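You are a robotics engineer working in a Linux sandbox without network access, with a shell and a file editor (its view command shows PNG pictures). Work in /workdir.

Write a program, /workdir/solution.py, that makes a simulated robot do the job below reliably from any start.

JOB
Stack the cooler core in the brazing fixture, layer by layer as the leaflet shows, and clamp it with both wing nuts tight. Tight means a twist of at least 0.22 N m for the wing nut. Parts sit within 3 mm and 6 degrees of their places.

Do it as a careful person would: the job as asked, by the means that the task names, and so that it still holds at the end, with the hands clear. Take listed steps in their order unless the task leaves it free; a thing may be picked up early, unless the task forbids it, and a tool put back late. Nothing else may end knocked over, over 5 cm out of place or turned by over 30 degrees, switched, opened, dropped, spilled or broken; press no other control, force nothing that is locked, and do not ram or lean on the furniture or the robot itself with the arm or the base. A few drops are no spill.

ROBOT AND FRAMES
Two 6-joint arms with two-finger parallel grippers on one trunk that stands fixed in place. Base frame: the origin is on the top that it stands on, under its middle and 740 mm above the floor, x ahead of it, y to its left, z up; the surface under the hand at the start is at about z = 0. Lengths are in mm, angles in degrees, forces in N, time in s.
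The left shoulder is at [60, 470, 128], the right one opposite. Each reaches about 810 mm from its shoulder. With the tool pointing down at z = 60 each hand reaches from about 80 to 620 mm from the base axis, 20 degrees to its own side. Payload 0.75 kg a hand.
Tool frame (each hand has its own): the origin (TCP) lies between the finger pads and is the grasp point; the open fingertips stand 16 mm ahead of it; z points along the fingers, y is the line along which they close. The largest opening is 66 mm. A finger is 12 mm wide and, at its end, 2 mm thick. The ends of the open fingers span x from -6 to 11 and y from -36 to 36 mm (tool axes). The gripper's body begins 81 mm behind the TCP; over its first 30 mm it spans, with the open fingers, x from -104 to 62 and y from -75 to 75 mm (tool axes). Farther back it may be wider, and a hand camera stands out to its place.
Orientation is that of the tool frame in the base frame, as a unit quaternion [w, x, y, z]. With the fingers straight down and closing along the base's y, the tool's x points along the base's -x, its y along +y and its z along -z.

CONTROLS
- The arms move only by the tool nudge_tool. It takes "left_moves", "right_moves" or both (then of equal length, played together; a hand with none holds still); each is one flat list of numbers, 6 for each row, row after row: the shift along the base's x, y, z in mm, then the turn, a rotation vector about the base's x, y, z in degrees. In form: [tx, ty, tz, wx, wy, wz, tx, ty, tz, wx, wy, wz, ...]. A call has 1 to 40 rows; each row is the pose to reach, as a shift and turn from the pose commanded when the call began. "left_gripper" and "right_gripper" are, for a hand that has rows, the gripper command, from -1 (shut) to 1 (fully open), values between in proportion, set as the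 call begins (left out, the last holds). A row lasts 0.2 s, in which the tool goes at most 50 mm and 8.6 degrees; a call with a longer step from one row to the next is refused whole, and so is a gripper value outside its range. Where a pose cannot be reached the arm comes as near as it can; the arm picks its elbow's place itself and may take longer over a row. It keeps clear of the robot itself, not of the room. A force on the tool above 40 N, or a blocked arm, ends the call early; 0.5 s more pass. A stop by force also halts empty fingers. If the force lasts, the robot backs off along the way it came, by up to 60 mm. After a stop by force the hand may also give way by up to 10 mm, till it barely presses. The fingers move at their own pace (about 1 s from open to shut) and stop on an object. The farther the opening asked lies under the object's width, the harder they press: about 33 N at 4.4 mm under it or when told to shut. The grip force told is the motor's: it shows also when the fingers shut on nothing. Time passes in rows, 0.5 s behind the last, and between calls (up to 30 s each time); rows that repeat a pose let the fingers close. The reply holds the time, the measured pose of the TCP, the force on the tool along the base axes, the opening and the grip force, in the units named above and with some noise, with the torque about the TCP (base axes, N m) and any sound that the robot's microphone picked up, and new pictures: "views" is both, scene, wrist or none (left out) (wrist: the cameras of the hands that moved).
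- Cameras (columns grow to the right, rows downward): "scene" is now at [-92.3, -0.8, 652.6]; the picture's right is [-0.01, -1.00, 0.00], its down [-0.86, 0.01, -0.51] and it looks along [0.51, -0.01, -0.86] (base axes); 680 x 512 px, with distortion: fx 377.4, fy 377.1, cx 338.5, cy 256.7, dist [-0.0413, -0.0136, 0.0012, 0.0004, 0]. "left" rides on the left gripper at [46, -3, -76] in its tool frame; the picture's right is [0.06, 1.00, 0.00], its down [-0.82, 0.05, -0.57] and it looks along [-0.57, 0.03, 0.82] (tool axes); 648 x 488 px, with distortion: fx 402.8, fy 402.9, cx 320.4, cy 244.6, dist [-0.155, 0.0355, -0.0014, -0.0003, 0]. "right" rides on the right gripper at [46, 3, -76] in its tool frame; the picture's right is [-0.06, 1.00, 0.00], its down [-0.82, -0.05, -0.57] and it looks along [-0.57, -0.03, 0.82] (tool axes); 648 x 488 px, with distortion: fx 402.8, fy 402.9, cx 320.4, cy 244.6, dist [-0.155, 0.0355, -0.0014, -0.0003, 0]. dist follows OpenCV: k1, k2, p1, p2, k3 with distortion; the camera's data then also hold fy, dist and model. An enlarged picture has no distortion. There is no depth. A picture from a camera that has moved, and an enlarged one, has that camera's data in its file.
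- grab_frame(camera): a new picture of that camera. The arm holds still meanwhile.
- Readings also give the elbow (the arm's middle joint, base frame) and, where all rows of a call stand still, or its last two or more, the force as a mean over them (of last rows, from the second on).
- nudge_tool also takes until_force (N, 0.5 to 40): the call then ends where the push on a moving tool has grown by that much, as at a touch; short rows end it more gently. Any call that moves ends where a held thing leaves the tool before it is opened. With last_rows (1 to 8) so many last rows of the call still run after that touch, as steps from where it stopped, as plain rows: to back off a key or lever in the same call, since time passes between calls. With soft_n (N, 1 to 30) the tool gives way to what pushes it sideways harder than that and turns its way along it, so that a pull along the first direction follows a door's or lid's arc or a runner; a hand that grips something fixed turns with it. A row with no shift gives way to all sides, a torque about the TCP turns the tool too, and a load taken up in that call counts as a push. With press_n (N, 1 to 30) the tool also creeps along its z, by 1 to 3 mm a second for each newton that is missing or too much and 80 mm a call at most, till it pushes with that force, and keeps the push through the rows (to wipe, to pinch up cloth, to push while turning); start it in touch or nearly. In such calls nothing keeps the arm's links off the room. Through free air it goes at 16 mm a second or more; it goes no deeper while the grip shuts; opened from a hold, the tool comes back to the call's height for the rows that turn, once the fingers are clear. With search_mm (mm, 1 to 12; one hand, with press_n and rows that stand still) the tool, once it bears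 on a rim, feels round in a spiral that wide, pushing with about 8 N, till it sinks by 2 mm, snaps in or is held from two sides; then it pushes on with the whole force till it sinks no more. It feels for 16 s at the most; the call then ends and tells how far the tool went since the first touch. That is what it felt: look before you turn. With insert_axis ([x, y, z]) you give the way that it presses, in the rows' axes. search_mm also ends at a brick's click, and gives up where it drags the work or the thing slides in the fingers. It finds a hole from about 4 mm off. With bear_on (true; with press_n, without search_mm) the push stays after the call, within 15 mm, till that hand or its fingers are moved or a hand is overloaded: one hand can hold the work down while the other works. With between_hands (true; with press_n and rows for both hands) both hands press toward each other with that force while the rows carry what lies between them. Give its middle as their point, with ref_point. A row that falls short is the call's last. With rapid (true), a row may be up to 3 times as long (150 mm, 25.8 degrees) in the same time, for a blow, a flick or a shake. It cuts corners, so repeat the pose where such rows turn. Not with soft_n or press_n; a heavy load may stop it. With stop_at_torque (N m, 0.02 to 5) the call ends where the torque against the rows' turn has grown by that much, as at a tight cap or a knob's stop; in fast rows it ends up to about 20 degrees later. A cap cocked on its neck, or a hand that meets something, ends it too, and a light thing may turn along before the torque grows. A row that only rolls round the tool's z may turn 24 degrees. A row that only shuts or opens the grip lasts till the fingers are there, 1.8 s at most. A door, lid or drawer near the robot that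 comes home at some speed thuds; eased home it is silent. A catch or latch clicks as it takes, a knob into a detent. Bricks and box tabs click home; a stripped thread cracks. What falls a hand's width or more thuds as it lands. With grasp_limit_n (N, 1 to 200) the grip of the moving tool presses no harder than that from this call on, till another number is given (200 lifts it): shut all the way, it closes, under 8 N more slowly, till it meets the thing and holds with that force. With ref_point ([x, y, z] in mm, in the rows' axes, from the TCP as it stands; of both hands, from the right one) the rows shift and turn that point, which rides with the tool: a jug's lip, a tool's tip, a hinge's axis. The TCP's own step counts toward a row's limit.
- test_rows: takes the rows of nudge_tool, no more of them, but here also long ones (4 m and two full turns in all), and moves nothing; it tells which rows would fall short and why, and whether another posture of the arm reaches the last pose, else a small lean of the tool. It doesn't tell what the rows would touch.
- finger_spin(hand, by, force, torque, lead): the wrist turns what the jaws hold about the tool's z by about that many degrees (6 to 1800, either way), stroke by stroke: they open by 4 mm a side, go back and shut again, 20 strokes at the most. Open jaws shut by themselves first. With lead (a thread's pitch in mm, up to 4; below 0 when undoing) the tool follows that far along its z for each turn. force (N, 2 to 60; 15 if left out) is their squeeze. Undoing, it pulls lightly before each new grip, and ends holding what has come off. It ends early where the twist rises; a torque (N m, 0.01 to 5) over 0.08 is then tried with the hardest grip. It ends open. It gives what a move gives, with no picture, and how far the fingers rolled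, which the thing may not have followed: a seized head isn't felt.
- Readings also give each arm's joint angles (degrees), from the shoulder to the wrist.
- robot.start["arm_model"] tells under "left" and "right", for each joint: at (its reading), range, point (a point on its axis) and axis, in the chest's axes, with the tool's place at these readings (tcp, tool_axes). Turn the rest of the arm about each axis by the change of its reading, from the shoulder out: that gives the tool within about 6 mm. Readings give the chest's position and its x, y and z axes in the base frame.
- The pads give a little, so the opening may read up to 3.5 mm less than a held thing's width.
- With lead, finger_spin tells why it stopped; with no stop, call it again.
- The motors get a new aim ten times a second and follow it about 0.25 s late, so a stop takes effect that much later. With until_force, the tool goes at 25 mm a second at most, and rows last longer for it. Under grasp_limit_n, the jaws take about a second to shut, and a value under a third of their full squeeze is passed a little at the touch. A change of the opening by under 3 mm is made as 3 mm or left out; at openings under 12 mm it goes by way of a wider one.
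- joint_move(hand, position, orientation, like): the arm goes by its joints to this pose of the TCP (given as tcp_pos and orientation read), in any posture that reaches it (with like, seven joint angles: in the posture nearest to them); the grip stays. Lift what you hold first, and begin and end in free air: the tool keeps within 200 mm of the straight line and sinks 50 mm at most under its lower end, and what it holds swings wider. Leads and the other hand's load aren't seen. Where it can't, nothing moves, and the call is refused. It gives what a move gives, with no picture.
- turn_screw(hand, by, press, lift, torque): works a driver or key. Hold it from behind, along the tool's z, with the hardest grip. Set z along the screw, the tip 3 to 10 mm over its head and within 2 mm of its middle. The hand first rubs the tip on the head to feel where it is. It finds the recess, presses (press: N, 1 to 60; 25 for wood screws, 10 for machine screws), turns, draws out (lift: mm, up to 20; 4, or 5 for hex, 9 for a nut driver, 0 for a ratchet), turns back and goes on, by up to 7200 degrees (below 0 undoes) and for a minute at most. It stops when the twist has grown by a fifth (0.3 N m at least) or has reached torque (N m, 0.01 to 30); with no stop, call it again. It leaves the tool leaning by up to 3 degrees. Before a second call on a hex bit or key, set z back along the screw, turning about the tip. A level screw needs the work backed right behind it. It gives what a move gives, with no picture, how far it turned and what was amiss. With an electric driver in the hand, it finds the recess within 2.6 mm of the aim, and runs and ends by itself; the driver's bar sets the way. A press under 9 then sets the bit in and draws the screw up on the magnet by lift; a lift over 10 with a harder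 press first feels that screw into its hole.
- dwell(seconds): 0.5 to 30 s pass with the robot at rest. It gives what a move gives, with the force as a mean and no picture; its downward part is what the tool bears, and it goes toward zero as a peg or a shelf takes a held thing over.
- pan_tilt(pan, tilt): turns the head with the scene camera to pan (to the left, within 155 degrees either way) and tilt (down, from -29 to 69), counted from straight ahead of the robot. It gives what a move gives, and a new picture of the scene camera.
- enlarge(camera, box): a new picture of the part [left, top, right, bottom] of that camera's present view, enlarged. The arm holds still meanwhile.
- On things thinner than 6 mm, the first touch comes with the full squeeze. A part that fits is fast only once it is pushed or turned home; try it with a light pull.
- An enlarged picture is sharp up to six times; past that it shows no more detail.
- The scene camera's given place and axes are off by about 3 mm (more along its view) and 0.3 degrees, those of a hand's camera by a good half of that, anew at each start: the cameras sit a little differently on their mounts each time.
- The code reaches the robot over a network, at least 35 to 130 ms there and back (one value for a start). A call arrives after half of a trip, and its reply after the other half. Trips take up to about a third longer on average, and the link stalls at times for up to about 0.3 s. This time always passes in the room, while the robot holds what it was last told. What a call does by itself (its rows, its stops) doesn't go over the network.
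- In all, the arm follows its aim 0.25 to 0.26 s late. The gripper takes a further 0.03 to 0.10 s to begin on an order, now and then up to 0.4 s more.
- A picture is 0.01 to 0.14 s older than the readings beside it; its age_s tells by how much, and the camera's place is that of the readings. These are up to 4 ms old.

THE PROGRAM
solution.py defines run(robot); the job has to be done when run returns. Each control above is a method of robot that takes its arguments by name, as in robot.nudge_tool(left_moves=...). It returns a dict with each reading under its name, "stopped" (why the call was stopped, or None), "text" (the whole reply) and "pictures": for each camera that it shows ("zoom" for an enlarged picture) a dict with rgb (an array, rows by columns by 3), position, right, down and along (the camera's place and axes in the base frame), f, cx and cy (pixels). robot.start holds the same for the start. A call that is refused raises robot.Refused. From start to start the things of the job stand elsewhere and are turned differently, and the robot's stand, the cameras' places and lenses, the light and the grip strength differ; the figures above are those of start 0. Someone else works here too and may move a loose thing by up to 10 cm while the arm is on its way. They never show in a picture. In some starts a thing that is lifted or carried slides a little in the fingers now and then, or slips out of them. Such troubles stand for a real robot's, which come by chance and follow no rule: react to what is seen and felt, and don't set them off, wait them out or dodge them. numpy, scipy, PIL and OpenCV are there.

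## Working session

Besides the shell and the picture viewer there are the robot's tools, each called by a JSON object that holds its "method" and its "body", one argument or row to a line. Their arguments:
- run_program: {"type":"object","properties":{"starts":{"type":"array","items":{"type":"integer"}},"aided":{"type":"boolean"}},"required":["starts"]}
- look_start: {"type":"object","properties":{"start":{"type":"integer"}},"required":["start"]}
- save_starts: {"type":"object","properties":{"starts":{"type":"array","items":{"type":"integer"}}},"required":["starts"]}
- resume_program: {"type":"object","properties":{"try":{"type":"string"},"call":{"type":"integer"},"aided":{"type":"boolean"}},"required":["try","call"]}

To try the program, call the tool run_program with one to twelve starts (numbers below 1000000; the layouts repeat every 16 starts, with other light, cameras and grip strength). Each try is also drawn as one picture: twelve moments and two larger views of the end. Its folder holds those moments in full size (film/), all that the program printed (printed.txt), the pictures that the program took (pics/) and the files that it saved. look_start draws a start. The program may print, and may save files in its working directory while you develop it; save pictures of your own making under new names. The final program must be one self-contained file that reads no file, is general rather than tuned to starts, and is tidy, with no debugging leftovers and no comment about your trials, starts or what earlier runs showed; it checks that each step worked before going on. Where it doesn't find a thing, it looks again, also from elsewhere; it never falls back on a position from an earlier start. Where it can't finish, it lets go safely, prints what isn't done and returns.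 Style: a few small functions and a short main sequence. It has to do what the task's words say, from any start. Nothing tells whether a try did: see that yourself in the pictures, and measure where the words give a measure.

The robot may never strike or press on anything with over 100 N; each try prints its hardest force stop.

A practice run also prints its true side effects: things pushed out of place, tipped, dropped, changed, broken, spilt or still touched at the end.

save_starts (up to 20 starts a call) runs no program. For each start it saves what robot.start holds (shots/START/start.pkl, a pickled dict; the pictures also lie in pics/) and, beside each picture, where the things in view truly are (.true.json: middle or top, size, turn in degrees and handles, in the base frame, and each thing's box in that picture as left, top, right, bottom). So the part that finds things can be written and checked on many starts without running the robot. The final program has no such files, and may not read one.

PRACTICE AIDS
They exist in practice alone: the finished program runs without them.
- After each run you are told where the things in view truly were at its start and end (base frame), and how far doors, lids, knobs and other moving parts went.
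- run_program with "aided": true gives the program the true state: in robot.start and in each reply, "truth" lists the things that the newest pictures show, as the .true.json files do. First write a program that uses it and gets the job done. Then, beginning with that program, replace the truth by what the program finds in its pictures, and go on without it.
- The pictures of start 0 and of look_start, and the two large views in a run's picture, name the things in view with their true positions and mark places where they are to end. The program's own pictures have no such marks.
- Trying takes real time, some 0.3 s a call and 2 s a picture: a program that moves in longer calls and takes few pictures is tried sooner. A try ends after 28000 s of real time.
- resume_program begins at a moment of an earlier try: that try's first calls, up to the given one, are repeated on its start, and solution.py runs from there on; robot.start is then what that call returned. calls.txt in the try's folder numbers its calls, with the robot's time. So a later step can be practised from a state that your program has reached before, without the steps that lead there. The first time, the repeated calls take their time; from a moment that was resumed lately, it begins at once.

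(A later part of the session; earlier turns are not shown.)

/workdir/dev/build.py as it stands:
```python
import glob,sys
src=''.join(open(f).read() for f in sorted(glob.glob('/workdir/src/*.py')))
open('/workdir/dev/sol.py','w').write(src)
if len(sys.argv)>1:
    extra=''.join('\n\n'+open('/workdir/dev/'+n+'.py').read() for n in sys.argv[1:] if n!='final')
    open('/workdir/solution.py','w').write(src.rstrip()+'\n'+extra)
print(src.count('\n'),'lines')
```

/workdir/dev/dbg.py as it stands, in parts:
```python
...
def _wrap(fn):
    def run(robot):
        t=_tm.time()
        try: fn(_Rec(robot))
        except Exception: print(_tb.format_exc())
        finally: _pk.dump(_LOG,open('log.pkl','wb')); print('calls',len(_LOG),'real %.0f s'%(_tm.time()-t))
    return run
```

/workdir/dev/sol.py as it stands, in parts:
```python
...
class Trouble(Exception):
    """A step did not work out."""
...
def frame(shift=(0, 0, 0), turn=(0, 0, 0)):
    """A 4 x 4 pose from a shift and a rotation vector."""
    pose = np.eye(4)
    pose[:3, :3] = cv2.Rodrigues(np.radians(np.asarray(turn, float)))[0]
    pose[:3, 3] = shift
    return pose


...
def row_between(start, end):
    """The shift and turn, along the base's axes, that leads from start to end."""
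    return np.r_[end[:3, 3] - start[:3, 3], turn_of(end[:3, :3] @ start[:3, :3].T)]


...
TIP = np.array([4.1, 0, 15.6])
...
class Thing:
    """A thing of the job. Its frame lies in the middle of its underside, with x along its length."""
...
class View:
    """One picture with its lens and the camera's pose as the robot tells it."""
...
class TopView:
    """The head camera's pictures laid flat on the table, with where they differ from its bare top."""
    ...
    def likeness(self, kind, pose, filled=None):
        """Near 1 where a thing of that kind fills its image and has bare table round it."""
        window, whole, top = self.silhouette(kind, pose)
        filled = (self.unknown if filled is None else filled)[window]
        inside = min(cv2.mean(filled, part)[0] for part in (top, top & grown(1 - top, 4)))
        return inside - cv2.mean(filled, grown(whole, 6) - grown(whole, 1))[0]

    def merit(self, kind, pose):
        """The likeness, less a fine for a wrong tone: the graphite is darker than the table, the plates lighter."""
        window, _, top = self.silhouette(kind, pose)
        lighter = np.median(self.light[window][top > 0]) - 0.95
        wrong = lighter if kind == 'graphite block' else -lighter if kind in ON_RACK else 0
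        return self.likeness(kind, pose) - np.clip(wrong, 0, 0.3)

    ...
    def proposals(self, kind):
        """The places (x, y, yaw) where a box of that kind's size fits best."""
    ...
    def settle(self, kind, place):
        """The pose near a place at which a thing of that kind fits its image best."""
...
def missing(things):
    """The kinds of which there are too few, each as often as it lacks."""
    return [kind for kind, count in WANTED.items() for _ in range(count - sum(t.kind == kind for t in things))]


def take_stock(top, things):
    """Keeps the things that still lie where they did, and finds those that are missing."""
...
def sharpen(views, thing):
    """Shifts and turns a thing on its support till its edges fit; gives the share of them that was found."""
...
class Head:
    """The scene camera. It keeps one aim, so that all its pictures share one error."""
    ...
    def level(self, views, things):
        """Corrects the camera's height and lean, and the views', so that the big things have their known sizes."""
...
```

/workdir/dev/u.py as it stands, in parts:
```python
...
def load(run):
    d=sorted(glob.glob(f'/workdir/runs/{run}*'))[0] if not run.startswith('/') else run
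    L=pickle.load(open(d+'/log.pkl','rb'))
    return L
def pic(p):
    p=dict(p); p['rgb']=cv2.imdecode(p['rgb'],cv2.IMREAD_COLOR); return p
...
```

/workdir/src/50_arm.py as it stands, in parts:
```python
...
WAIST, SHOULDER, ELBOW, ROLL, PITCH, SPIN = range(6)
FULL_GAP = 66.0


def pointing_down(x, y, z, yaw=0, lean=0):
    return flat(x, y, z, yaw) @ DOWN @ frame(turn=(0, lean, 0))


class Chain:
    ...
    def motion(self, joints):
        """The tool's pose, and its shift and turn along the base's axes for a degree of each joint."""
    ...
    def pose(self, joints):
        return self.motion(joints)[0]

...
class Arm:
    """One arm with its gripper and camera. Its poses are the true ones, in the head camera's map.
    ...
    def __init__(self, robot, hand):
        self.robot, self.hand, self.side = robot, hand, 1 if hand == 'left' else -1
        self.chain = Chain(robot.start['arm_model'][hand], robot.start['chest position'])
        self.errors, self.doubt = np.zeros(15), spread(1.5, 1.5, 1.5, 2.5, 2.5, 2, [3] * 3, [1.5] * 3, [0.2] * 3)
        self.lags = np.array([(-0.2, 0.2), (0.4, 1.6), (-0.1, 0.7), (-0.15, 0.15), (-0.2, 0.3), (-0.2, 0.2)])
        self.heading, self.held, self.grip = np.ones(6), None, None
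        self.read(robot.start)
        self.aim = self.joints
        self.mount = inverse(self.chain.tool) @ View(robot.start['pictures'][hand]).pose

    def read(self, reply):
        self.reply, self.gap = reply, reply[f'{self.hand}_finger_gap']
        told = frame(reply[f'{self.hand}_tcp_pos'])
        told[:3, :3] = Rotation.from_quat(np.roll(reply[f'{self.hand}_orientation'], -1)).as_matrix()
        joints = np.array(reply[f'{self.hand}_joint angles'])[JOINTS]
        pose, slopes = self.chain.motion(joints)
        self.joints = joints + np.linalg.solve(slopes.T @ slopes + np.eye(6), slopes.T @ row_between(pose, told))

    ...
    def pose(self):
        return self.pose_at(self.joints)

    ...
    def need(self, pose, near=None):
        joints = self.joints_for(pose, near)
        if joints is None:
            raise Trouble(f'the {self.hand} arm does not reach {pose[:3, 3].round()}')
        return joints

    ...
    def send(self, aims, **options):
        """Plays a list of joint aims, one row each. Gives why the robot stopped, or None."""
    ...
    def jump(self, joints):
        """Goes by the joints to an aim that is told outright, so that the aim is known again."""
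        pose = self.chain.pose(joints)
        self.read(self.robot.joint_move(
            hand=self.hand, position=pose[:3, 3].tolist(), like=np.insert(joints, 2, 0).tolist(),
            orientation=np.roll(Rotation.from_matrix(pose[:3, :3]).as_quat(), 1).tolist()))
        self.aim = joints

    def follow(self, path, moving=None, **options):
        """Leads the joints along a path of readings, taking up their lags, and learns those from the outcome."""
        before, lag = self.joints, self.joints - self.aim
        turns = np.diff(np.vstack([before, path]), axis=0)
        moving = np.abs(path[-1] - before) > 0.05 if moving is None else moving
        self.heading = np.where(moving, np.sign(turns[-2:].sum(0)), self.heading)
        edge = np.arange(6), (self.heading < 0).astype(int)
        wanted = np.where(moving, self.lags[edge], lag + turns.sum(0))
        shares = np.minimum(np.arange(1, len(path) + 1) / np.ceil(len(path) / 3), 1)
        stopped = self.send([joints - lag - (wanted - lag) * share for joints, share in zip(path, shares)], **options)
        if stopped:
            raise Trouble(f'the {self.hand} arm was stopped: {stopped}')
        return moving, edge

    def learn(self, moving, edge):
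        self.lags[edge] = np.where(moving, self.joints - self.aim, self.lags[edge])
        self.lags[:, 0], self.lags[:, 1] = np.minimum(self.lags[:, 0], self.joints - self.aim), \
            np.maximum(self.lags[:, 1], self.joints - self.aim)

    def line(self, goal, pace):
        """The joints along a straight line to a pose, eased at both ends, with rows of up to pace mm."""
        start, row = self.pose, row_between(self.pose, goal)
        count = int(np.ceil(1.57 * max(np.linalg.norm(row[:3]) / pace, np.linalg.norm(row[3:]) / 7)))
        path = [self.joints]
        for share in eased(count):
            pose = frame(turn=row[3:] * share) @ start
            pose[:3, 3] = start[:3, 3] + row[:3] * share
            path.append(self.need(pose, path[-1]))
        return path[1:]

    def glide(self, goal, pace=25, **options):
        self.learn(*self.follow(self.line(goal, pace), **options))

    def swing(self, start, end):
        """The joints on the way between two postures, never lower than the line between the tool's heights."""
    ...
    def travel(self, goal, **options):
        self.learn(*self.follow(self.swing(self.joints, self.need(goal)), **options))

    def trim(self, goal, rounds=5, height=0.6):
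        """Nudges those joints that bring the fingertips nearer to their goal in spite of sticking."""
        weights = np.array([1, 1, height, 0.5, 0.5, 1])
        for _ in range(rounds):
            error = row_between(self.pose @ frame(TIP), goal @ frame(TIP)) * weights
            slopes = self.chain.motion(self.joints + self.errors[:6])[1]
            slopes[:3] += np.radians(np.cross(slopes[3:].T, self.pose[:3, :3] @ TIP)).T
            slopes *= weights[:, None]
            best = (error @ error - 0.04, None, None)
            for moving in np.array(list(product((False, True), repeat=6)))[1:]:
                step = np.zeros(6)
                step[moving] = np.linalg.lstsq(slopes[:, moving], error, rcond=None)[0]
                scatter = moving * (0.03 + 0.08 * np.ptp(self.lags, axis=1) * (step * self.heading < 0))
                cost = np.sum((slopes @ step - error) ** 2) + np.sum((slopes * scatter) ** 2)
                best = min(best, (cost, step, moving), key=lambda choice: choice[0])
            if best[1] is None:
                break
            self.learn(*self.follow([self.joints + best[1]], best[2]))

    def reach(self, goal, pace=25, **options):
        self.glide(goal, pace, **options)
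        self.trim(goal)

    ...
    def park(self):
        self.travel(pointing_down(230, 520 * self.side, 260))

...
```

```bash
cd /workdir && python3 - <<'EOF'
p='src/50_arm.py'; s=open(p).read()
a=s.index("    def follow(self"); b=s.index("    def line(self")
s=s[:a]+'''    def follow(self, path, free=True, **options):
        """Leads the joints along a path of readings with their lags taken up, then slackens the aim against creep.

        Where the tool moves freely, what is left of the way tells how the lags have changed.
        """
        turns = np.diff(np.vstack([self.joints, path]), axis=0)
        moving = np.abs(turns).sum(0) > 0.04
        edge = np.arange(6), (turns[-2:].sum(0) < 0).astype(int)
        slack = self.lags.mean(1)
        lag, taut = self.joints - self.aim, np.where(moving, self.lags[edge], slack)
        shares = np.minimum(np.arange(1, len(path) + 1) / np.ceil(len(path) / 3), 1)
        aims = [joints - lag - (taut - lag) * share for joints, share in zip(path, shares)]
        if stopped := self.send(aims + [aims[-1]] * 3 + [path[-1] - slack] * free, **options):
            raise Trouble(f'the {self.hand} arm was stopped: {stopped}')
        if free:
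            left = np.clip(self.joints - path[-1], -1, 1) * moving
            self.lags += 0.25 * left[:, None]
            self.lags[edge] += 0.35 * left

'''+s[b:]
s=s.replace("self.learn(*self.follow(self.line(goal, pace), **options))","self.follow(self.line(goal, pace), **options)")
s=s.replace("self.learn(*self.follow(self.swing(self.joints, self.need(goal)), **options))","self.follow(self.swing(self.joints, self.need(goal)), **options)")
a=s.index("    def trim(self"); b=s.index("    def reach(self")
s=s[:a]+'''    def trim(self, goal, within=0.5, rounds=5):
        """Nudges those joints that bring the fingertips nearest to their goal in spite of their scatter."""
        weights = np.array([1, 1, 0.5, 0.6, 0.6, 1])
        for _ in range(rounds):
            error = row_between(self.pose @ frame(TIP), goal @ frame(TIP)) * weights
            if np.linalg.norm(error) < within:
                break
            slopes = self.chain.motion(self.joints + self.errors[:6])[1]
            slopes[:3] += np.radians(np.cross(slopes[3:].T, self.pose[:3, :3] @ TIP)).T
            slopes *= weights[:, None]
            steps = [np.linalg.lstsq(slopes * moving, error, rcond=None)[0] for moving in product((0, 1), repeat=6)]
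            step = min(steps[1:], key=lambda step: np.sum((slopes @ step - error) ** 2)
                       + np.sum((slopes * SCATTER * (np.abs(step) > 1e-6)) ** 2))
            self.follow([self.joints + step])

'''+s[b:]
s=s.replace("FULL_GAP = 66.0\n","FULL_GAP = 66.0\nSCATTER = np.array([0.06, 0.12, 0.08, 0.08, 0.08, 0.08])\n")
s=s.replace("[(-0.2, 0.2), (0.4, 1.6), (-0.1, 0.7), (-0.15, 0.15), (-0.2, 0.3), (-0.2, 0.2)]","[(-0.14, 0.14), (0.15, 1.9), (0, 0.65), (-0.15, 0.15), (-0.3, 0.2), (-0.2, 0.2)]")
s=s.replace("self.heading, self.held, self.grip = np.ones(6), None, None","self.held, self.grip = None, None")
open(p,'w').write(s)
EOF
cat > dev/x2.py <<'EOF'
def _exp(robot):
    rng=np.random.default_rng(0)
    for hand,spots in (('left',[(260,70),(260,-20)]),('right',[(260,55),(260,-30)])):
        arm=Arm(robot,hand)
        if hand=='left': o=Arm(robot,'right'); o.jump(o.need(pointing_down(230,-520,260)))
        else: arm.read(robot.dwell(seconds=.5)); arm.aim=arm.joints
        arm.jump(arm.need(pointing_down(260,arm.side*150,220,-90*arm.side)))
        E0=[];E1=[];E2=[];N=[]
        for x,y in spots:
            for rep in range(2):
                x+=rng.normal()*3; y+=rng.normal()*3
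                arm.travel(pointing_down(x,y,175,-90*arm.side,0 if hand=='left' else -10))
                for z in (150,135,128,120):
                    g=pointing_down(x,y,z,-90*arm.side,0 if hand=='left' else -10); arm.glide(g); E0.append(row_between(g,arm.pose)); n=len(_LOG); arm.trim(g); E1.append(row_between(g,arm.pose)); N.append(len(_LOG)-n)
                arm.read(robot.dwell(seconds=2)); E2.append(row_between(g,arm.pose)-E1[-1])
        rms=lambda E:np.sqrt(np.mean(np.square(E),0))
        print(hand,'glide',rms(E0),'later',rms([e for i,e in enumerate(E0) if i%4]),'\n trim',rms(E1),N,'\n drift',rms(E2),'\n',arm.lags.T)
        arm.park()
run=_wrap(_exp)
EOF
cd dev; python3 build.py dbg x2; python3 - <<'EOF'
from d import *
L=load('008_start16')
V=[View(pic(r['pictures']['zoom'])) for n,k,r,c in L if n=='enlarge'][:6]
top=TopView(V); th=take_stock(top,[]); print(missing(th))
h=Head.__new__(Head); h.level(V,th); top=TopView(V)
for kind in ('thin sheet','thick plate','graphite block'):
  for p in top.proposals(kind)[:7]:
    t=Thing(kind,top.settle(kind,p)); print(kind,np.round(p),top.likeness(t.kind,t.pose),top.merit(t.kind,t.pose),sharpen(V,t))
EOF
```

```text
848 lines
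[]
thin sheet [ 254. -166.   90.] 0.9053790613213862 0.90537906 1.0
thin sheet [406.  50.  90.] 0.8523624917845625 0.60073656 0.9479167
thin sheet [ 338. -166.   90.] 0.8621492319572112 0.86214924 1.0
thin sheet [ 424. -166.   90.] 0.8438793220145979 0.84387934 1.0
thin sheet [118. 275.  85.] 0.6564998411699985 0.65649986 0.6910735
thin sheet [ 514. -166.   90.] 0.22841552340068416 0.22841552 0.4556737
thin sheet [322. 317.  85.] 0.6641655796323735 0.5524354 0.6193531
thick plate [ 254. -166.   90.] 0.8920763594017665 0.8920764 0.9881677
thick plate [406.  50.  90.] 0.9099549278808803 0.6585714 0.7548981
thick plate [ 338. -166.   90.] 0.8687675157219064 0.8687675 0.9337696
thick plate [ 424. -166.   90.] 0.855070442984013 0.8550705 0.87669414
thick plate [118. 275.  85.] 0.6505177687484248 0.65051776 0.6496027
thick plate [ 514. -166.   90.] 0.841066936719007 0.84106696 1.0
thick plate [322. 317.  85.] 0.7474383620571899 0.6605346 0.6504299
graphite block [ 254. -166.   90.] 0.9081201704400902 0.60812014 0.82436484
graphite block [406.  50.  90.] 0.9838202476265961 0.98382026 1.0
graphite block [ 338. -166.   90.] 0.9010581141977734 0.6010581 0.9381886
graphite block [ 424. -166.   90.] 0.8882522534134684 0.58825225 0.95438194
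graphite block [118. 275.  85.] 0.6659277380200224 0.6553244 0.66011035
graphite block [ 514. -166.   90.] 0.9043436447938454 0.60434365 0.78571427
graphite block [322. 317.  85.] 0.7616956108240448 0.7616956 0.59547627
```

{"method": "run_program", "body": {
  "starts": [3,4]
}}

```text
start 3: the program ran to its end; ended at 268 s after 146 calls; force stops 0; side effects: none; picture: runs/010_start3/film.png
truly, at the start (base frame, mm): thick side plate middle [535.0, -147.0, 15.0], turned -82.0 degrees; short bar middle [478.0, -330.0, 5.0], turned -129.0 degrees; short bar middle [281.0, -352.0, 5.0], turned -155.0 degrees; wide fin middle [423.0, 132.0, 5.0], turned -98.0 degrees; thin parting sheet middle [451.0, -159.0, 13.0], turned -82.0 degrees; long bar middle [493.0, 300.0, 5.0], turned 95.0 degrees; long bar middle [460.0, 305.0, 5.0], turned -90.0 degrees; narrow fin middle [352.0, 362.0, 5.0], turned 35.0 degrees; thin parting sheet middle [367.0, -172.0, 13.0], turned -82.0 degrees; short bar middle [183.0, -302.0, 5.0], turned -87.0 degrees; short bar middle [381.0, -21.0, 5.0], turned -84.0 degrees; wide fin middle [106.0, 304.0, 5.0], turned 134.0 degrees; thick side plate middle [283.0, -185.0, 15.0], turned -82.0 degrees; graphite block middle [555.0, 159.0, 5.0], turned 88.0 degrees; pressure bar middle [496.0, 70.0, 5.0], turned -90.0 degrees; wing nut middle [361.0, -308.0, 10.0], turned -4.0 degrees
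truly, at the end (base frame, mm): thick side plate middle [535.0, -147.0, 15.0], turned -82.0 degrees; short bar middle [478.0, -330.0, 5.0], turned -129.0 degrees; short bar middle [281.0, -352.0, 5.0], turned -155.0 degrees; wide fin middle [423.0, 132.0, 5.0], turned -98.0 degrees; thin parting sheet middle [451.0, -159.0, 13.0], turned -82.0 degrees; long bar middle [493.0, 300.0, 5.0], turned 95.0 degrees; long bar middle [460.0, 305.0, 5.0], turned -90.0 degrees; narrow fin middle [352.0, 362.0, 5.0], turned 35.0 degrees; thin parting sheet middle [367.0, -172.0, 13.0], turned -82.0 degrees; short bar middle [183.0, -302.0, 5.0], turned -87.0 degrees; short bar middle [381.0, -21.0, 5.0], turned -84.0 degrees; wide fin middle [106.0, 304.0, 5.0], turned 134.0 degrees; thick side plate middle [283.0, -185.0, 15.0], turned -82.0 degrees; graphite block middle [555.0, 159.0, 5.0], turned 88.0 degrees; pressure bar middle [496.0, 70.0, 5.0], turned -90.0 degrees; wing nut middle [361.0, -308.0, 10.0], turned -4.0 degrees
left glide [0.68 0.48 2.27 0.21 0.15 0.1 ] later [0.54 0.47 1.56 0.13 0.14 0.07] 
 trim [0.28 0.22 0.53 0.21 0.16 0.06] [5, 3, 0, 5, 1, 1, 5, 0, 2, 5, 2, 1, 5, 1, 3, 2] 
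 drift [0.05 0.14 0.41 0.04 0.03 0.  ] 
 [[-0.13  0.33  0.01 -0.17 -0.17 -0.1 ]
 [ 0.15  2.88  0.73  0.    0.07  0.2 ]]
right glide [0.43 0.54 2.37 0.27 0.14 0.14] later [0.39 0.58 1.24 0.17 0.13 0.13] 
 trim [0.33 0.41 0.55 0.23 0.16 0.13] [3, 3, 0, 5, 5, 0, 1, 5, 5, 1, 1, 5, 2, 3, 5, 5] 
 drift [0.16 0.21 0.45 0.05 0.04 0.  ] 
 [[-0.12  0.18 -0.08 -0.01 -0.27 -0.16]
 [ 0.13  2.51  0.71  0.11  0.31  0.12]]
calls 147 real 130 s

start 4: the program ran to its end; ended at 268 s after 152 calls; force stops 0; side effects: none; picture: runs/010_start4/film.png
truly, at the start (base frame, mm): thick side plate middle [395.0, -172.0, 15.0], turned -94.0 degrees; short bar middle [371.0, -355.0, 5.0], turned -47.0 degrees; short bar middle [320.0, -293.0, 5.0], turned -81.0 degrees; wide fin middle [224.0, 379.0, 5.0], turned -101.0 degrees; thin parting sheet middle [311.0, -165.0, 13.0], turned -94.0 degrees; long bar middle [607.0, 332.0, 5.0], turned -151.0 degrees; long bar middle [410.0, 204.0, 5.0], turned -2.0 degrees; narrow fin middle [406.0, 346.0, 5.0], turned 91.0 degrees; thin parting sheet middle [226.0, -159.0, 13.0], turned -94.0 degrees; short bar middle [477.0, 335.0, 5.0], turned 47.0 degrees; short bar middle [119.0, -6.0, 5.0], turned -58.0 degrees; wide fin middle [152.0, 233.0, 5.0], turned -177.0 degrees; thick side plate middle [141.0, -152.0, 15.0], turned -94.0 degrees; graphite block middle [390.0, 79.0, 5.0], turned -111.0 degrees; pressure bar middle [490.0, 39.0, 5.0], turned -87.0 degrees; wing nut middle [460.0, -324.0, 10.0], turned -68.0 degrees
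truly, at the end (base frame, mm): thick side plate middle [395.0, -172.0, 15.0], turned -94.0 degrees; short bar middle [371.0, -355.0, 5.0], turned -47.0 degrees; short bar middle [320.0, -293.0, 5.0], turned -81.0 degrees; wide fin middle [224.0, 379.0, 5.0], turned -101.0 degrees; thin parting sheet middle [311.0, -165.0, 13.0], turned -94.0 degrees; long bar middle [607.0, 332.0, 5.0], turned -151.0 degrees; long bar middle [410.0, 204.0, 5.0], turned -2.0 degrees; narrow fin middle [406.0, 346.0, 5.0], turned 91.0 degrees; thin parting sheet middle [226.0, -159.0, 13.0], turned -94.0 degrees; short bar middle [477.0, 335.0, 5.0], turned 47.0 degrees; short bar middle [119.0, -6.0, 5.0], turned -58.0 degrees; wide fin middle [152.0, 233.0, 5.0], turned -177.0 degrees; thick side plate middle [141.0, -152.0, 15.0], turned -94.0 degrees; graphite block middle [390.0, 79.0, 5.0], turned -111.0 degrees; pressure bar middle [490.0, 39.0, 5.0], turned -87.0 degrees; wing nut middle [460.0, -324.0, 10.0], turned -68.0 degrees
left glide [0.56 0.42 1.73 0.17 0.07 0.14] later [0.53 0.48 1.02 0.13 0.07 0.15] 
 trim [0.22 0.29 0.88 0.19 0.15 0.12] [2, 2, 2, 5, 0, 5, 1, 0, 1, 5, 3, 0, 2, 5, 1, 4] 
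 drift [0.11 0.1  0.21 0.01 0.01 0.01] 
 [[-0.09  0.28  0.15 -0.07 -0.09 -0.15]
 [ 0.16  2.6   0.82 -0.01  0.14  0.19]]
right glide [0.73 0.86 2.63 0.31 0.17 0.16] later [0.69 0.88 1.35 0.16 0.14 0.14] 
 trim [0.41 0.36 0.68 0.25 0.24 0.08] [5, 5, 2, 5, 3, 5, 1, 3, 5, 3, 3, 5, 2, 1, 5, 5] 
 drift [0.13 0.13 0.33 0.03 0.03 0.03] 
 [[-0.16  0.27  0.15 -0.07  0.05 -0.25]
 [ 0.21  2.4   0.76  0.12  0.29 -0.06]]
calls 153 real 129 s
```

```bash
cd /workdir; ls; ls src dev runs | head -120; wc -l src/*.py
```

```text
dev
pics
runs
shots
solution.py
src
start0
v.png
v2.png
v3.png
dev:
build.py
d.py
dbg.py
e1.py
e2.pkl
e2.py
e2b.pkl
e3.py
e3b.py
e4.py
e5.py
e6.py
e7.py
e8.py
exphead.py
kin0.py
o0.txt
o1.txt
sol.py
t1.py
t2.py
t3.py
t3b.py
t4.py
t5.py
t6.py
t7.py
t8.py
u.py
vis0.py
x1.py
x2.py

runs:
002_start0
003_start0
004_start0
004_start1
004_start2
004_start3
004_start4
004_start5
004_start6
004_start7
005_start10
005_start11
005_start12
005_start13
005_start14
005_start15
005_start8
005_start9
006_start0
007_start0
008_start16
008_start21
009_start3
010_start3
010_start4

src:
10_geometry.py
20_shapes.py
30_vision.py
40_survey.py
50_arm.py
   80 src/10_geometry.py
  117 src/20_shapes.py
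  158 src/30_vision.py
  235 src/40_survey.py
  258 src/50_arm.py
  848 total
```

```bash
cd /workdir; cat src/10_geometry.py src/20_shapes.py src/30_vision.py
```

```text
"""Stacks the cooler core in the brazing fixture and clamps it with the two wing nuts.

Things are found by fitting their edges in the pictures. The head camera maps the table; the hand
cameras tie each arm's joint readings to that map. Lengths are in mm, angles in degrees.
"""
from itertools import product

import cv2
import numpy as np
from scipy.optimize import minimize
from scipy.spatial import ConvexHull
from scipy.spatial.transform import Rotation


class Trouble(Exception):
    """A step did not work out."""


# ---------------------------------------------------------------- poses

def frame(shift=(0, 0, 0), turn=(0, 0, 0)):
    """A 4 x 4 pose from a shift and a rotation vector."""
    pose = np.eye(4)
    pose[:3, :3] = cv2.Rodrigues(np.radians(np.asarray(turn, float)))[0]
    pose[:3, 3] = shift
    return pose


def flat(x=0, y=0, z=0, yaw=0):
    return frame((x, y, z), (0, 0, yaw))


def moved(pose, step):
    """The pose after a shift and turn along its own axes."""
    return pose @ frame(step[:3], step[3:6])


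def inverse(pose):
    back = np.eye(4)
    back[:3, :3] = pose[:3, :3].T
    back[:3, 3] = -pose[:3, :3].T @ pose[:3, 3]
    return back


def apply(pose, points):
    return np.asarray(points) @ pose[:3, :3].T + pose[:3, 3]


def turn_of(matrix):
    return Rotation.from_matrix(matrix[:3, :3]).as_rotvec(degrees=True)


def yaw_of(pose):
    return np.degrees(np.arctan2(pose[1, 0], pose[0, 0]))


def step_between(start, end):
    """The shift and turn, along the start's own axes, that leads to the end."""
    change = inverse(start) @ end
    return np.r_[change[:3, 3], turn_of(change)]


def row_between(start, end):
    """The shift and turn, along the base's axes, that leads from start to end."""
    return np.r_[end[:3, 3] - start[:3, 3], turn_of(end[:3, :3] @ start[:3, :3].T)]


def from_axes(axes, position):
    pose = frame(position)
    pose[:3, :3] = Rotation.from_matrix(np.transpose(axes)).as_matrix()
    return pose


def spread(*sigmas):
    return np.diag(np.square(np.hstack(sigmas).astype(float)))


def raised(pose, height):
    return frame((0, 0, height)) @ pose


# ---------------------------------------------------------------- the things of the job

class Shape:
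    """Convex bodies, and the rims of holes in them, in a thing's own frame."""

    def __init__(self, *bodies, rims=()):
        self.bodies, self.planes, edges = bodies, [], []
        for points in bodies:
            hull = ConvexHull(points)
            faces = hull.equations
            self.planes.append(np.unique(faces.round(5), axis=0))
            for i, k in np.ndindex(hull.neighbors.shape):
                j = hull.neighbors[i, k]
                if i < j and faces[i, :3] @ faces[j, :3] < 0.9999:
                    edges.append((*points[np.delete(hull.simplices[i], k)], faces[i], faces[j]))
        for rim in rims:
            top = np.array([0, 0, 1, -rim[0, 2]])
            edges += [(a, b, top, -top) for a, b in zip(rim, np.roll(rim, 1, axis=0))]
        self.starts, self.ends, self.left, self.right = map(np.array, zip(*edges))
        self.sharp = (self.left[:, :3] * self.right[:, :3]).sum(1) < 0.7
        self.points = np.vstack(bodies)
        self.middles = np.array([(body.min(0) + body.max(0)) / 2 for body in bodies])
        self.radii = np.array([np.linalg.norm(np.ptp(body, axis=0)) / 2 for body in bodies])

    def outline(self, eye, step):
        """Evenly spaced points, with their directions, on the edges that face the eye."""
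        left, right = self.left @ np.r_[eye, 1] > 0, self.right @ np.r_[eye, 1] > 0
        shown = (left ^ right) | (left & self.sharp)
        starts, runs = self.starts[shown], (self.ends - self.starts)[shown]
        lengths = np.linalg.norm(runs, axis=1)
        total = np.cumsum(lengths)
        at = np.arange(step / 2, lengths.sum(), step)
        edge = np.searchsorted(total, at)
        along = runs[edge] / lengths[edge, None]
        return starts[edge] + along * (at - (total - lengths)[edge])[:, None], along

    def hides(self, eye, points):
        """Which of the points lie behind the shape, seen from the eye."""
        rays = points - eye
        lengths = np.linalg.norm(rays, axis=1)
        offsets = self.middles - eye
        near = (offsets ** 2).sum(1) - (rays / lengths[:, None] @ offsets.T) ** 2 < self.radii ** 2
        hidden = np.zeros(len(points), bool)
        for planes, mine in zip(self.planes, near.T):
            if mine.any():
                slope = rays[mine] @ planes[:, :3].T + 1e-9
                cut = -(planes @ np.r_[eye, 1] + 0.2) / slope
                enter = np.where(slope < 0, cut, 0).max(1)
                leave = np.where(slope > 0, cut, 9).min(1)
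                hidden[mine] |= (enter < leave) & (enter < 1 - 0.5 / lengths[mine])
        return hidden


def block(length, width, height):
    return np.array(list(product((-length / 2, length / 2), (-width / 2, width / 2), (0, height))))


def circle(x, y, z, radius):
    angles = np.linspace(0, 2 * np.pi, 16, endpoint=False)
    return np.c_[x + radius * np.cos(angles), y + radius * np.sin(angles), np.full(16, z)]


def post(x, y, *rings):
    """A round body through rings of (height, radius)."""
    return np.vstack([circle(x, y, z, radius) for z, radius in rings])


STUD_X, STUD_TOP, PIN_TOP, BASE_TOP, RACK_TOP = 84.75, 93.4, 62.7, 12.0, 12.0
SIZES = {
    'fixture': (220, 100, BASE_TOP), 'thick plate': (160, 54, 5), 'thin sheet': (160, 54, 1.5),
    'wide fin': (139, 54, 10), 'narrow fin': (160, 33, 10), 'short bar': (54, 10, 10),
    'long bar': (160, 10, 10), 'graphite block': (160, 54, 10), 'pressure bar': (200, 28, 10),
    'wing nut': (40, 17, 20),
}
WING = [(6.2, 2.9), (12.5, 2.9), (20, 13.1), (18.6, 19.2), (12.4, 19.2), (6.2, 10.6)]
SHAPES = {kind: Shape(block(*size)) for kind, size in SIZES.items()} | {
    'fixture': Shape(
        block(*SIZES['fixture']),
        *[post(x, y, (BASE_TOP, 4), (PIN_TOP - 5, 4), (PIN_TOP, 2.1))
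          for x, y in product((-52, 52), (-31.75, 31.75))],
        *[post(x, 0, (BASE_TOP, 4), (STUD_TOP - 1.5, 4), (STUD_TOP, 2.9)) for x in (-STUD_X, STUD_X)]),
    'wide fin': Shape(block(134.6, 54, 10)),
    'narrow fin': Shape(block(160, 28.6, 10)),
    'pressure bar': Shape(block(*SIZES['pressure bar']), rims=[circle(x, 0, 10, 4.8) for x in (-STUD_X, STUD_X)]),
    'wing nut': Shape(
        post(0, 0, (0, 9.3), (10.6, 7.6)),
        *[np.array([(side * x, y, z) for x, z in WING for y in (-1.9, 1.9)]) for side in (-1, 1)],
        rims=[circle(0, 0, 10.6, 4.45)]),
}
TIP = np.array([4.1, 0, 15.6])
FINGER = np.array([(-1.05, 0, 15.6), (-21.2, 5.65, -41), (-1.05, 0.1, 15.6), (-21.2, 29.5, -41),
                   (9.25, 0, 15.6), (19.5, 5.65, -41), (9.25, 0.1, 15.6), (19.6, 29.5, -41)])
KNUCKLE = np.array(list(product((-24, 29), (5.6, 45), (-42, -62))))
HAND_CAMERA = np.array(list(product((34, 62), (-15, 15), (-68, -81))))
HAND_BODY = np.array(list(product((-104, 62), (-75, 75), (-81, -160))))


def on_jaws(points, gap):
    """A finger's points, which count from its inner face, for both jaws in the tool's frame."""
    return [(points + (0, gap / 2, 0)) * (1, side, 1) for side in (-1, 1)]


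class Thing:
    """A thing of the job. Its frame lies in the middle of its underside, with x along its length."""

    def __init__(self, kind, pose):
        self.kind, self.pose, self.stacked = kind, pose, False

    @property
    def shape(self):
        return SHAPES[self.kind]

    @property
    def size(self):
        return SIZES[self.kind]


# ---------------------------------------------------------------- fitting edges in pictures

class View:
    """One picture with its lens and the camera's pose as the robot tells it."""

    def __init__(self, picture):
        self.image = cv2.GaussianBlur(picture['rgb'].astype(np.float32), (0, 0), 0.6)
        self.size = np.array(self.image.shape[1::-1])
        self.focal = np.array([picture['f'], picture.get('fy', picture['f'])])
        self.centre = np.array([picture['cx'], picture['cy']])
        self.lens = picture.get('dist', [0] * 5)
        self.pose = from_axes([picture['right'], picture['down'], picture['along']], picture['position'])
        self.open = np.ones(self.image.shape[:2], np.uint8)

    def pixels(self, points):
        """Where points of the camera's frame show."""
        x, y = np.moveaxis(np.clip(points[..., :2] / np.maximum(points[..., 2:], 1), -1.4, 1.4), -1, 0)
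        k1, k2, p1, p2, _ = self.lens
        r2 = x * x + y * y
        gain = 1 + k1 * r2 + k2 * r2 * r2 + 2 * p1 * y + 2 * p2 * x
        return np.stack([x * gain + p2 * r2, y * gain + p1 * r2], -1) * self.focal + self.centre

    def margin(self, pixels):
        return np.minimum(pixels, self.size - 1 - pixels).min(-1)

    def sees(self, pixels):
        seen = self.margin(pixels) > 4
        seen[seen] = self.open[tuple(pixels[seen].round().astype(int).T[::-1])] > 0
        return seen

    def colours(self, pixels):
        return cv2.remap(self.image, pixels.astype(np.float32), None, cv2.INTER_LINEAR,
                         borderMode=cv2.BORDER_REPLICATE)

    def cover(self, points, rim):
        """Marks the image of a convex body, and a rim round it, as hidden."""
        ahead = points[points[:, 2] > 5]
        if len(ahead) > 2:
            hull = cv2.convexHull(self.pixels(ahead).round().astype(np.int32))
            cv2.fillConvexPoly(self.open, hull, 0)
            cv2.polylines(self.open, [hull], True, 0, 2 * rim)

    def edge_maps(self):
        """How much of an edge each pixel shows, for eight directions across it."""
        tone = np.log(self.image + 25)
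        gx, gy = cv2.Sobel(tone, -1, 1, 0, scale=1 / 8), cv2.Sobel(tone, -1, 0, 1, scale=1 / 8)
        xx, xy, yy = [cv2.GaussianBlur((a * b).sum(2), (0, 0), 0.8) for a, b in ((gx, gx), (gx, gy), (gy, gy))]
        maps = []
        for angle in np.arange(8) * np.pi / 8:
            c, s = float(np.cos(angle)), float(np.sin(angle))
            across = c * c * xx + 2 * c * s * xy + s * s * yy
            strength = np.sqrt(np.maximum(4 * across - 3 * (xx + yy), 0))
            maps.append(np.clip((strength - 0.012) / 0.05, 0, 1) * self.open)
        return maps

    def nearest_edges(self, pixels, normals, reach):
        """Along each normal: how far off the likeliest edge lies, and how clear it is."""
        steps = np.arange(-reach - 1, reach + 1.01, 0.5)
        lines = pixels[:, None] + steps[:, None] * normals[:, None]
        aside = normals[:, None, ::-1] * (1, -1)
        profile = sum(self.colours(lines + offset * aside) for offset in (-2, 0, 2)) / 3
        slope = np.linalg.norm(profile[:, 2:] - profile[:, :-2], axis=2) / (profile.mean((1, 2))[:, None] + 25)
        before, at, after, steps = slope[:, :-2], slope[:, 1:-1], slope[:, 2:], steps[2:-2]
        merit = ((at >= before) & (at > after)) * np.minimum(at, 0.12) * np.exp(-1.4 * (steps / reach) ** 2)
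        best = np.arange(len(pixels)), merit.argmax(1)
        before, at, after = before[best], at[best], after[best]
        fine = 0.25 * np.clip((before - after) / np.minimum(before - 2 * at + after, -1e-6), -1, 1)
        return steps[best[1]] + fine, np.clip((at - 0.012) / 0.04, 0, 1) * (merit[best] > 0)


def expected_edges(view, scene, x, spacing):
    """The edge points that a scene should show: pixels, normals, derivatives by x, and whose they are.

    scene(x) lists (shape, pose in the camera's frame, weight); a weight of 0 only hides the others.
    """
    items = scene(x)
    own, owner, tangents = [], [], []
    for k, (shape, pose, weight) in enumerate(items):
        if weight:
            eye = inverse(pose)[:3, 3]
            points, along = shape.outline(eye, spacing / weight * max(np.linalg.norm(eye), 90) / view.focal[0])
            own.append(points)
            owner.append(np.full(len(points), k))
            tangents.append(along @ pose[:3, :3].T)
    own, owner, tangents = np.vstack(own), np.concatenate(owner), np.vstack(tangents)

    def placed(items):
        poses = np.array([pose for _, pose, _ in items])[owner]
        return np.einsum('nij,nj->ni', poses[:, :3, :3], own) + poses[:, :3, 3]

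    points = placed(items)
    seen = view.sees(view.pixels(points)) & (points[:, 2] > 20)
    for shape, pose, _ in items:
        back = inverse(pose)
        seen[seen] = ~shape.hides(back[:3, 3], apply(back, points[seen]))
    own, owner, points = own[seen], owner[seen], points[seen]
    pixels = view.pixels(points)
    normals = (view.pixels(points + 0.1 * tangents[seen]) - pixels)[:, ::-1] * (-1, 1)
    normals /= np.linalg.norm(normals, axis=1, keepdims=True) + 1e-9
    slopes = np.stack([(view.pixels(placed(scene(x + step))) - pixels) / 0.01 for step in np.eye(len(x)) / 100], -1)
    return pixels, normals, slopes, owner


def search(view, scene, prior, tolerances=(12, 8, 5, 3, 2)):
    """A rough fit from afar: many guesses at x, the best of which breed while the tolerance shrinks."""
    size = len(prior)
    pixels, normals, slopes, _ = expected_edges(view, scene, np.zeros(size), 8)
    if len(pixels) < 10:
        return np.zeros(size)
    random = np.random.default_rng(0)
    some = random.permutation(len(pixels))[:300]
    pixels, normals, slopes = pixels[some], normals[some], slopes[some]
    direction = np.round(np.arctan2(normals[:, 1], normals[:, 0]) / np.pi * 8).astype(int) % 8
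    stiffness, effect = np.linalg.inv(prior), np.einsum('nij,nik->jk', slopes, slopes) / len(slopes)
    guesses = random.normal(size=(4000, size)) @ np.linalg.cholesky(prior).T * 1.3
    sharp = view.edge_maps()
    for tolerance in tolerances:
        disc = cv2.getStructuringElement(cv2.MORPH_ELLIPSE, (tolerance // 2 * 2 + 1,) * 2)
        maps = np.stack([cv2.GaussianBlur(cv2.dilate(m, disc), (0, 0), tolerance / 2) for m in sharp])
        jitter = np.linalg.cholesky(np.linalg.inv(effect * size / tolerance ** 2 + 4 * stiffness))
        for _ in range(2):
            shifts = (guesses @ slopes.reshape(-1, size).T).reshape(len(guesses), -1, 2)
            at = np.clip(pixels + shifts + 0.5, 0, view.size - 1).astype(int)
            merit = maps[direction, at[..., 1], at[..., 0]].mean(1) - 0.003 * (guesses @ stiffness * guesses).sum(1)
            best = guesses[np.argsort(-merit)[:80]]
            guesses = np.vstack([best, np.repeat(best, 20, 0) + random.normal(size=(1600, size)) @ jitter.T])
    return best[0]


class Fit:
    """The x, drawn toward 0 by its prior covariance, that lays scenes on the edges of their views."""

    def __init__(self, shots, prior, guess=None, reaches=(5, 3, 2, 2)):
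        self.x = np.zeros(len(prior)) if guess is None else guess
        stiffness = np.linalg.inv(prior)
        for reach in reaches:
            rows = [self.measure(view, scene, reach) for view, scene in shots]
            slopes, offsets, clear, self.owner = (np.concatenate(part) for part in zip(*rows))
            step = np.zeros(len(prior))
            for _ in range(6):
                weights = clear / (1 + ((offsets - slopes @ step) / (0.3 * reach)) ** 2) ** 2 / 4
                information = slopes.T @ (slopes * weights[:, None]) + stiffness
                step = np.linalg.solve(information, slopes.T @ (weights * offsets) - stiffness @ self.x)
            self.x = self.x + step
        self.covariance = np.linalg.inv(information)
        self.matched = clear * (np.abs(offsets - slopes @ step) < 1.2)

    def measure(self, view, scene, reach):
        pixels, normals, slopes, owner = expected_edges(view, scene, self.x, 7)
        offsets, clear = view.nearest_edges(pixels, normals, reach) if len(pixels) else (owner, owner)
        return np.einsum('ni,nij->nj', normals, slopes), offsets, clear, owner

    def quality(self, item=None):
        """The share of the expected edges that were found, of all items or of one."""
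        mine = self.matched if item is None else self.matched[self.owner == item]
        return mine.sum() / max(len(mine), 12)
```

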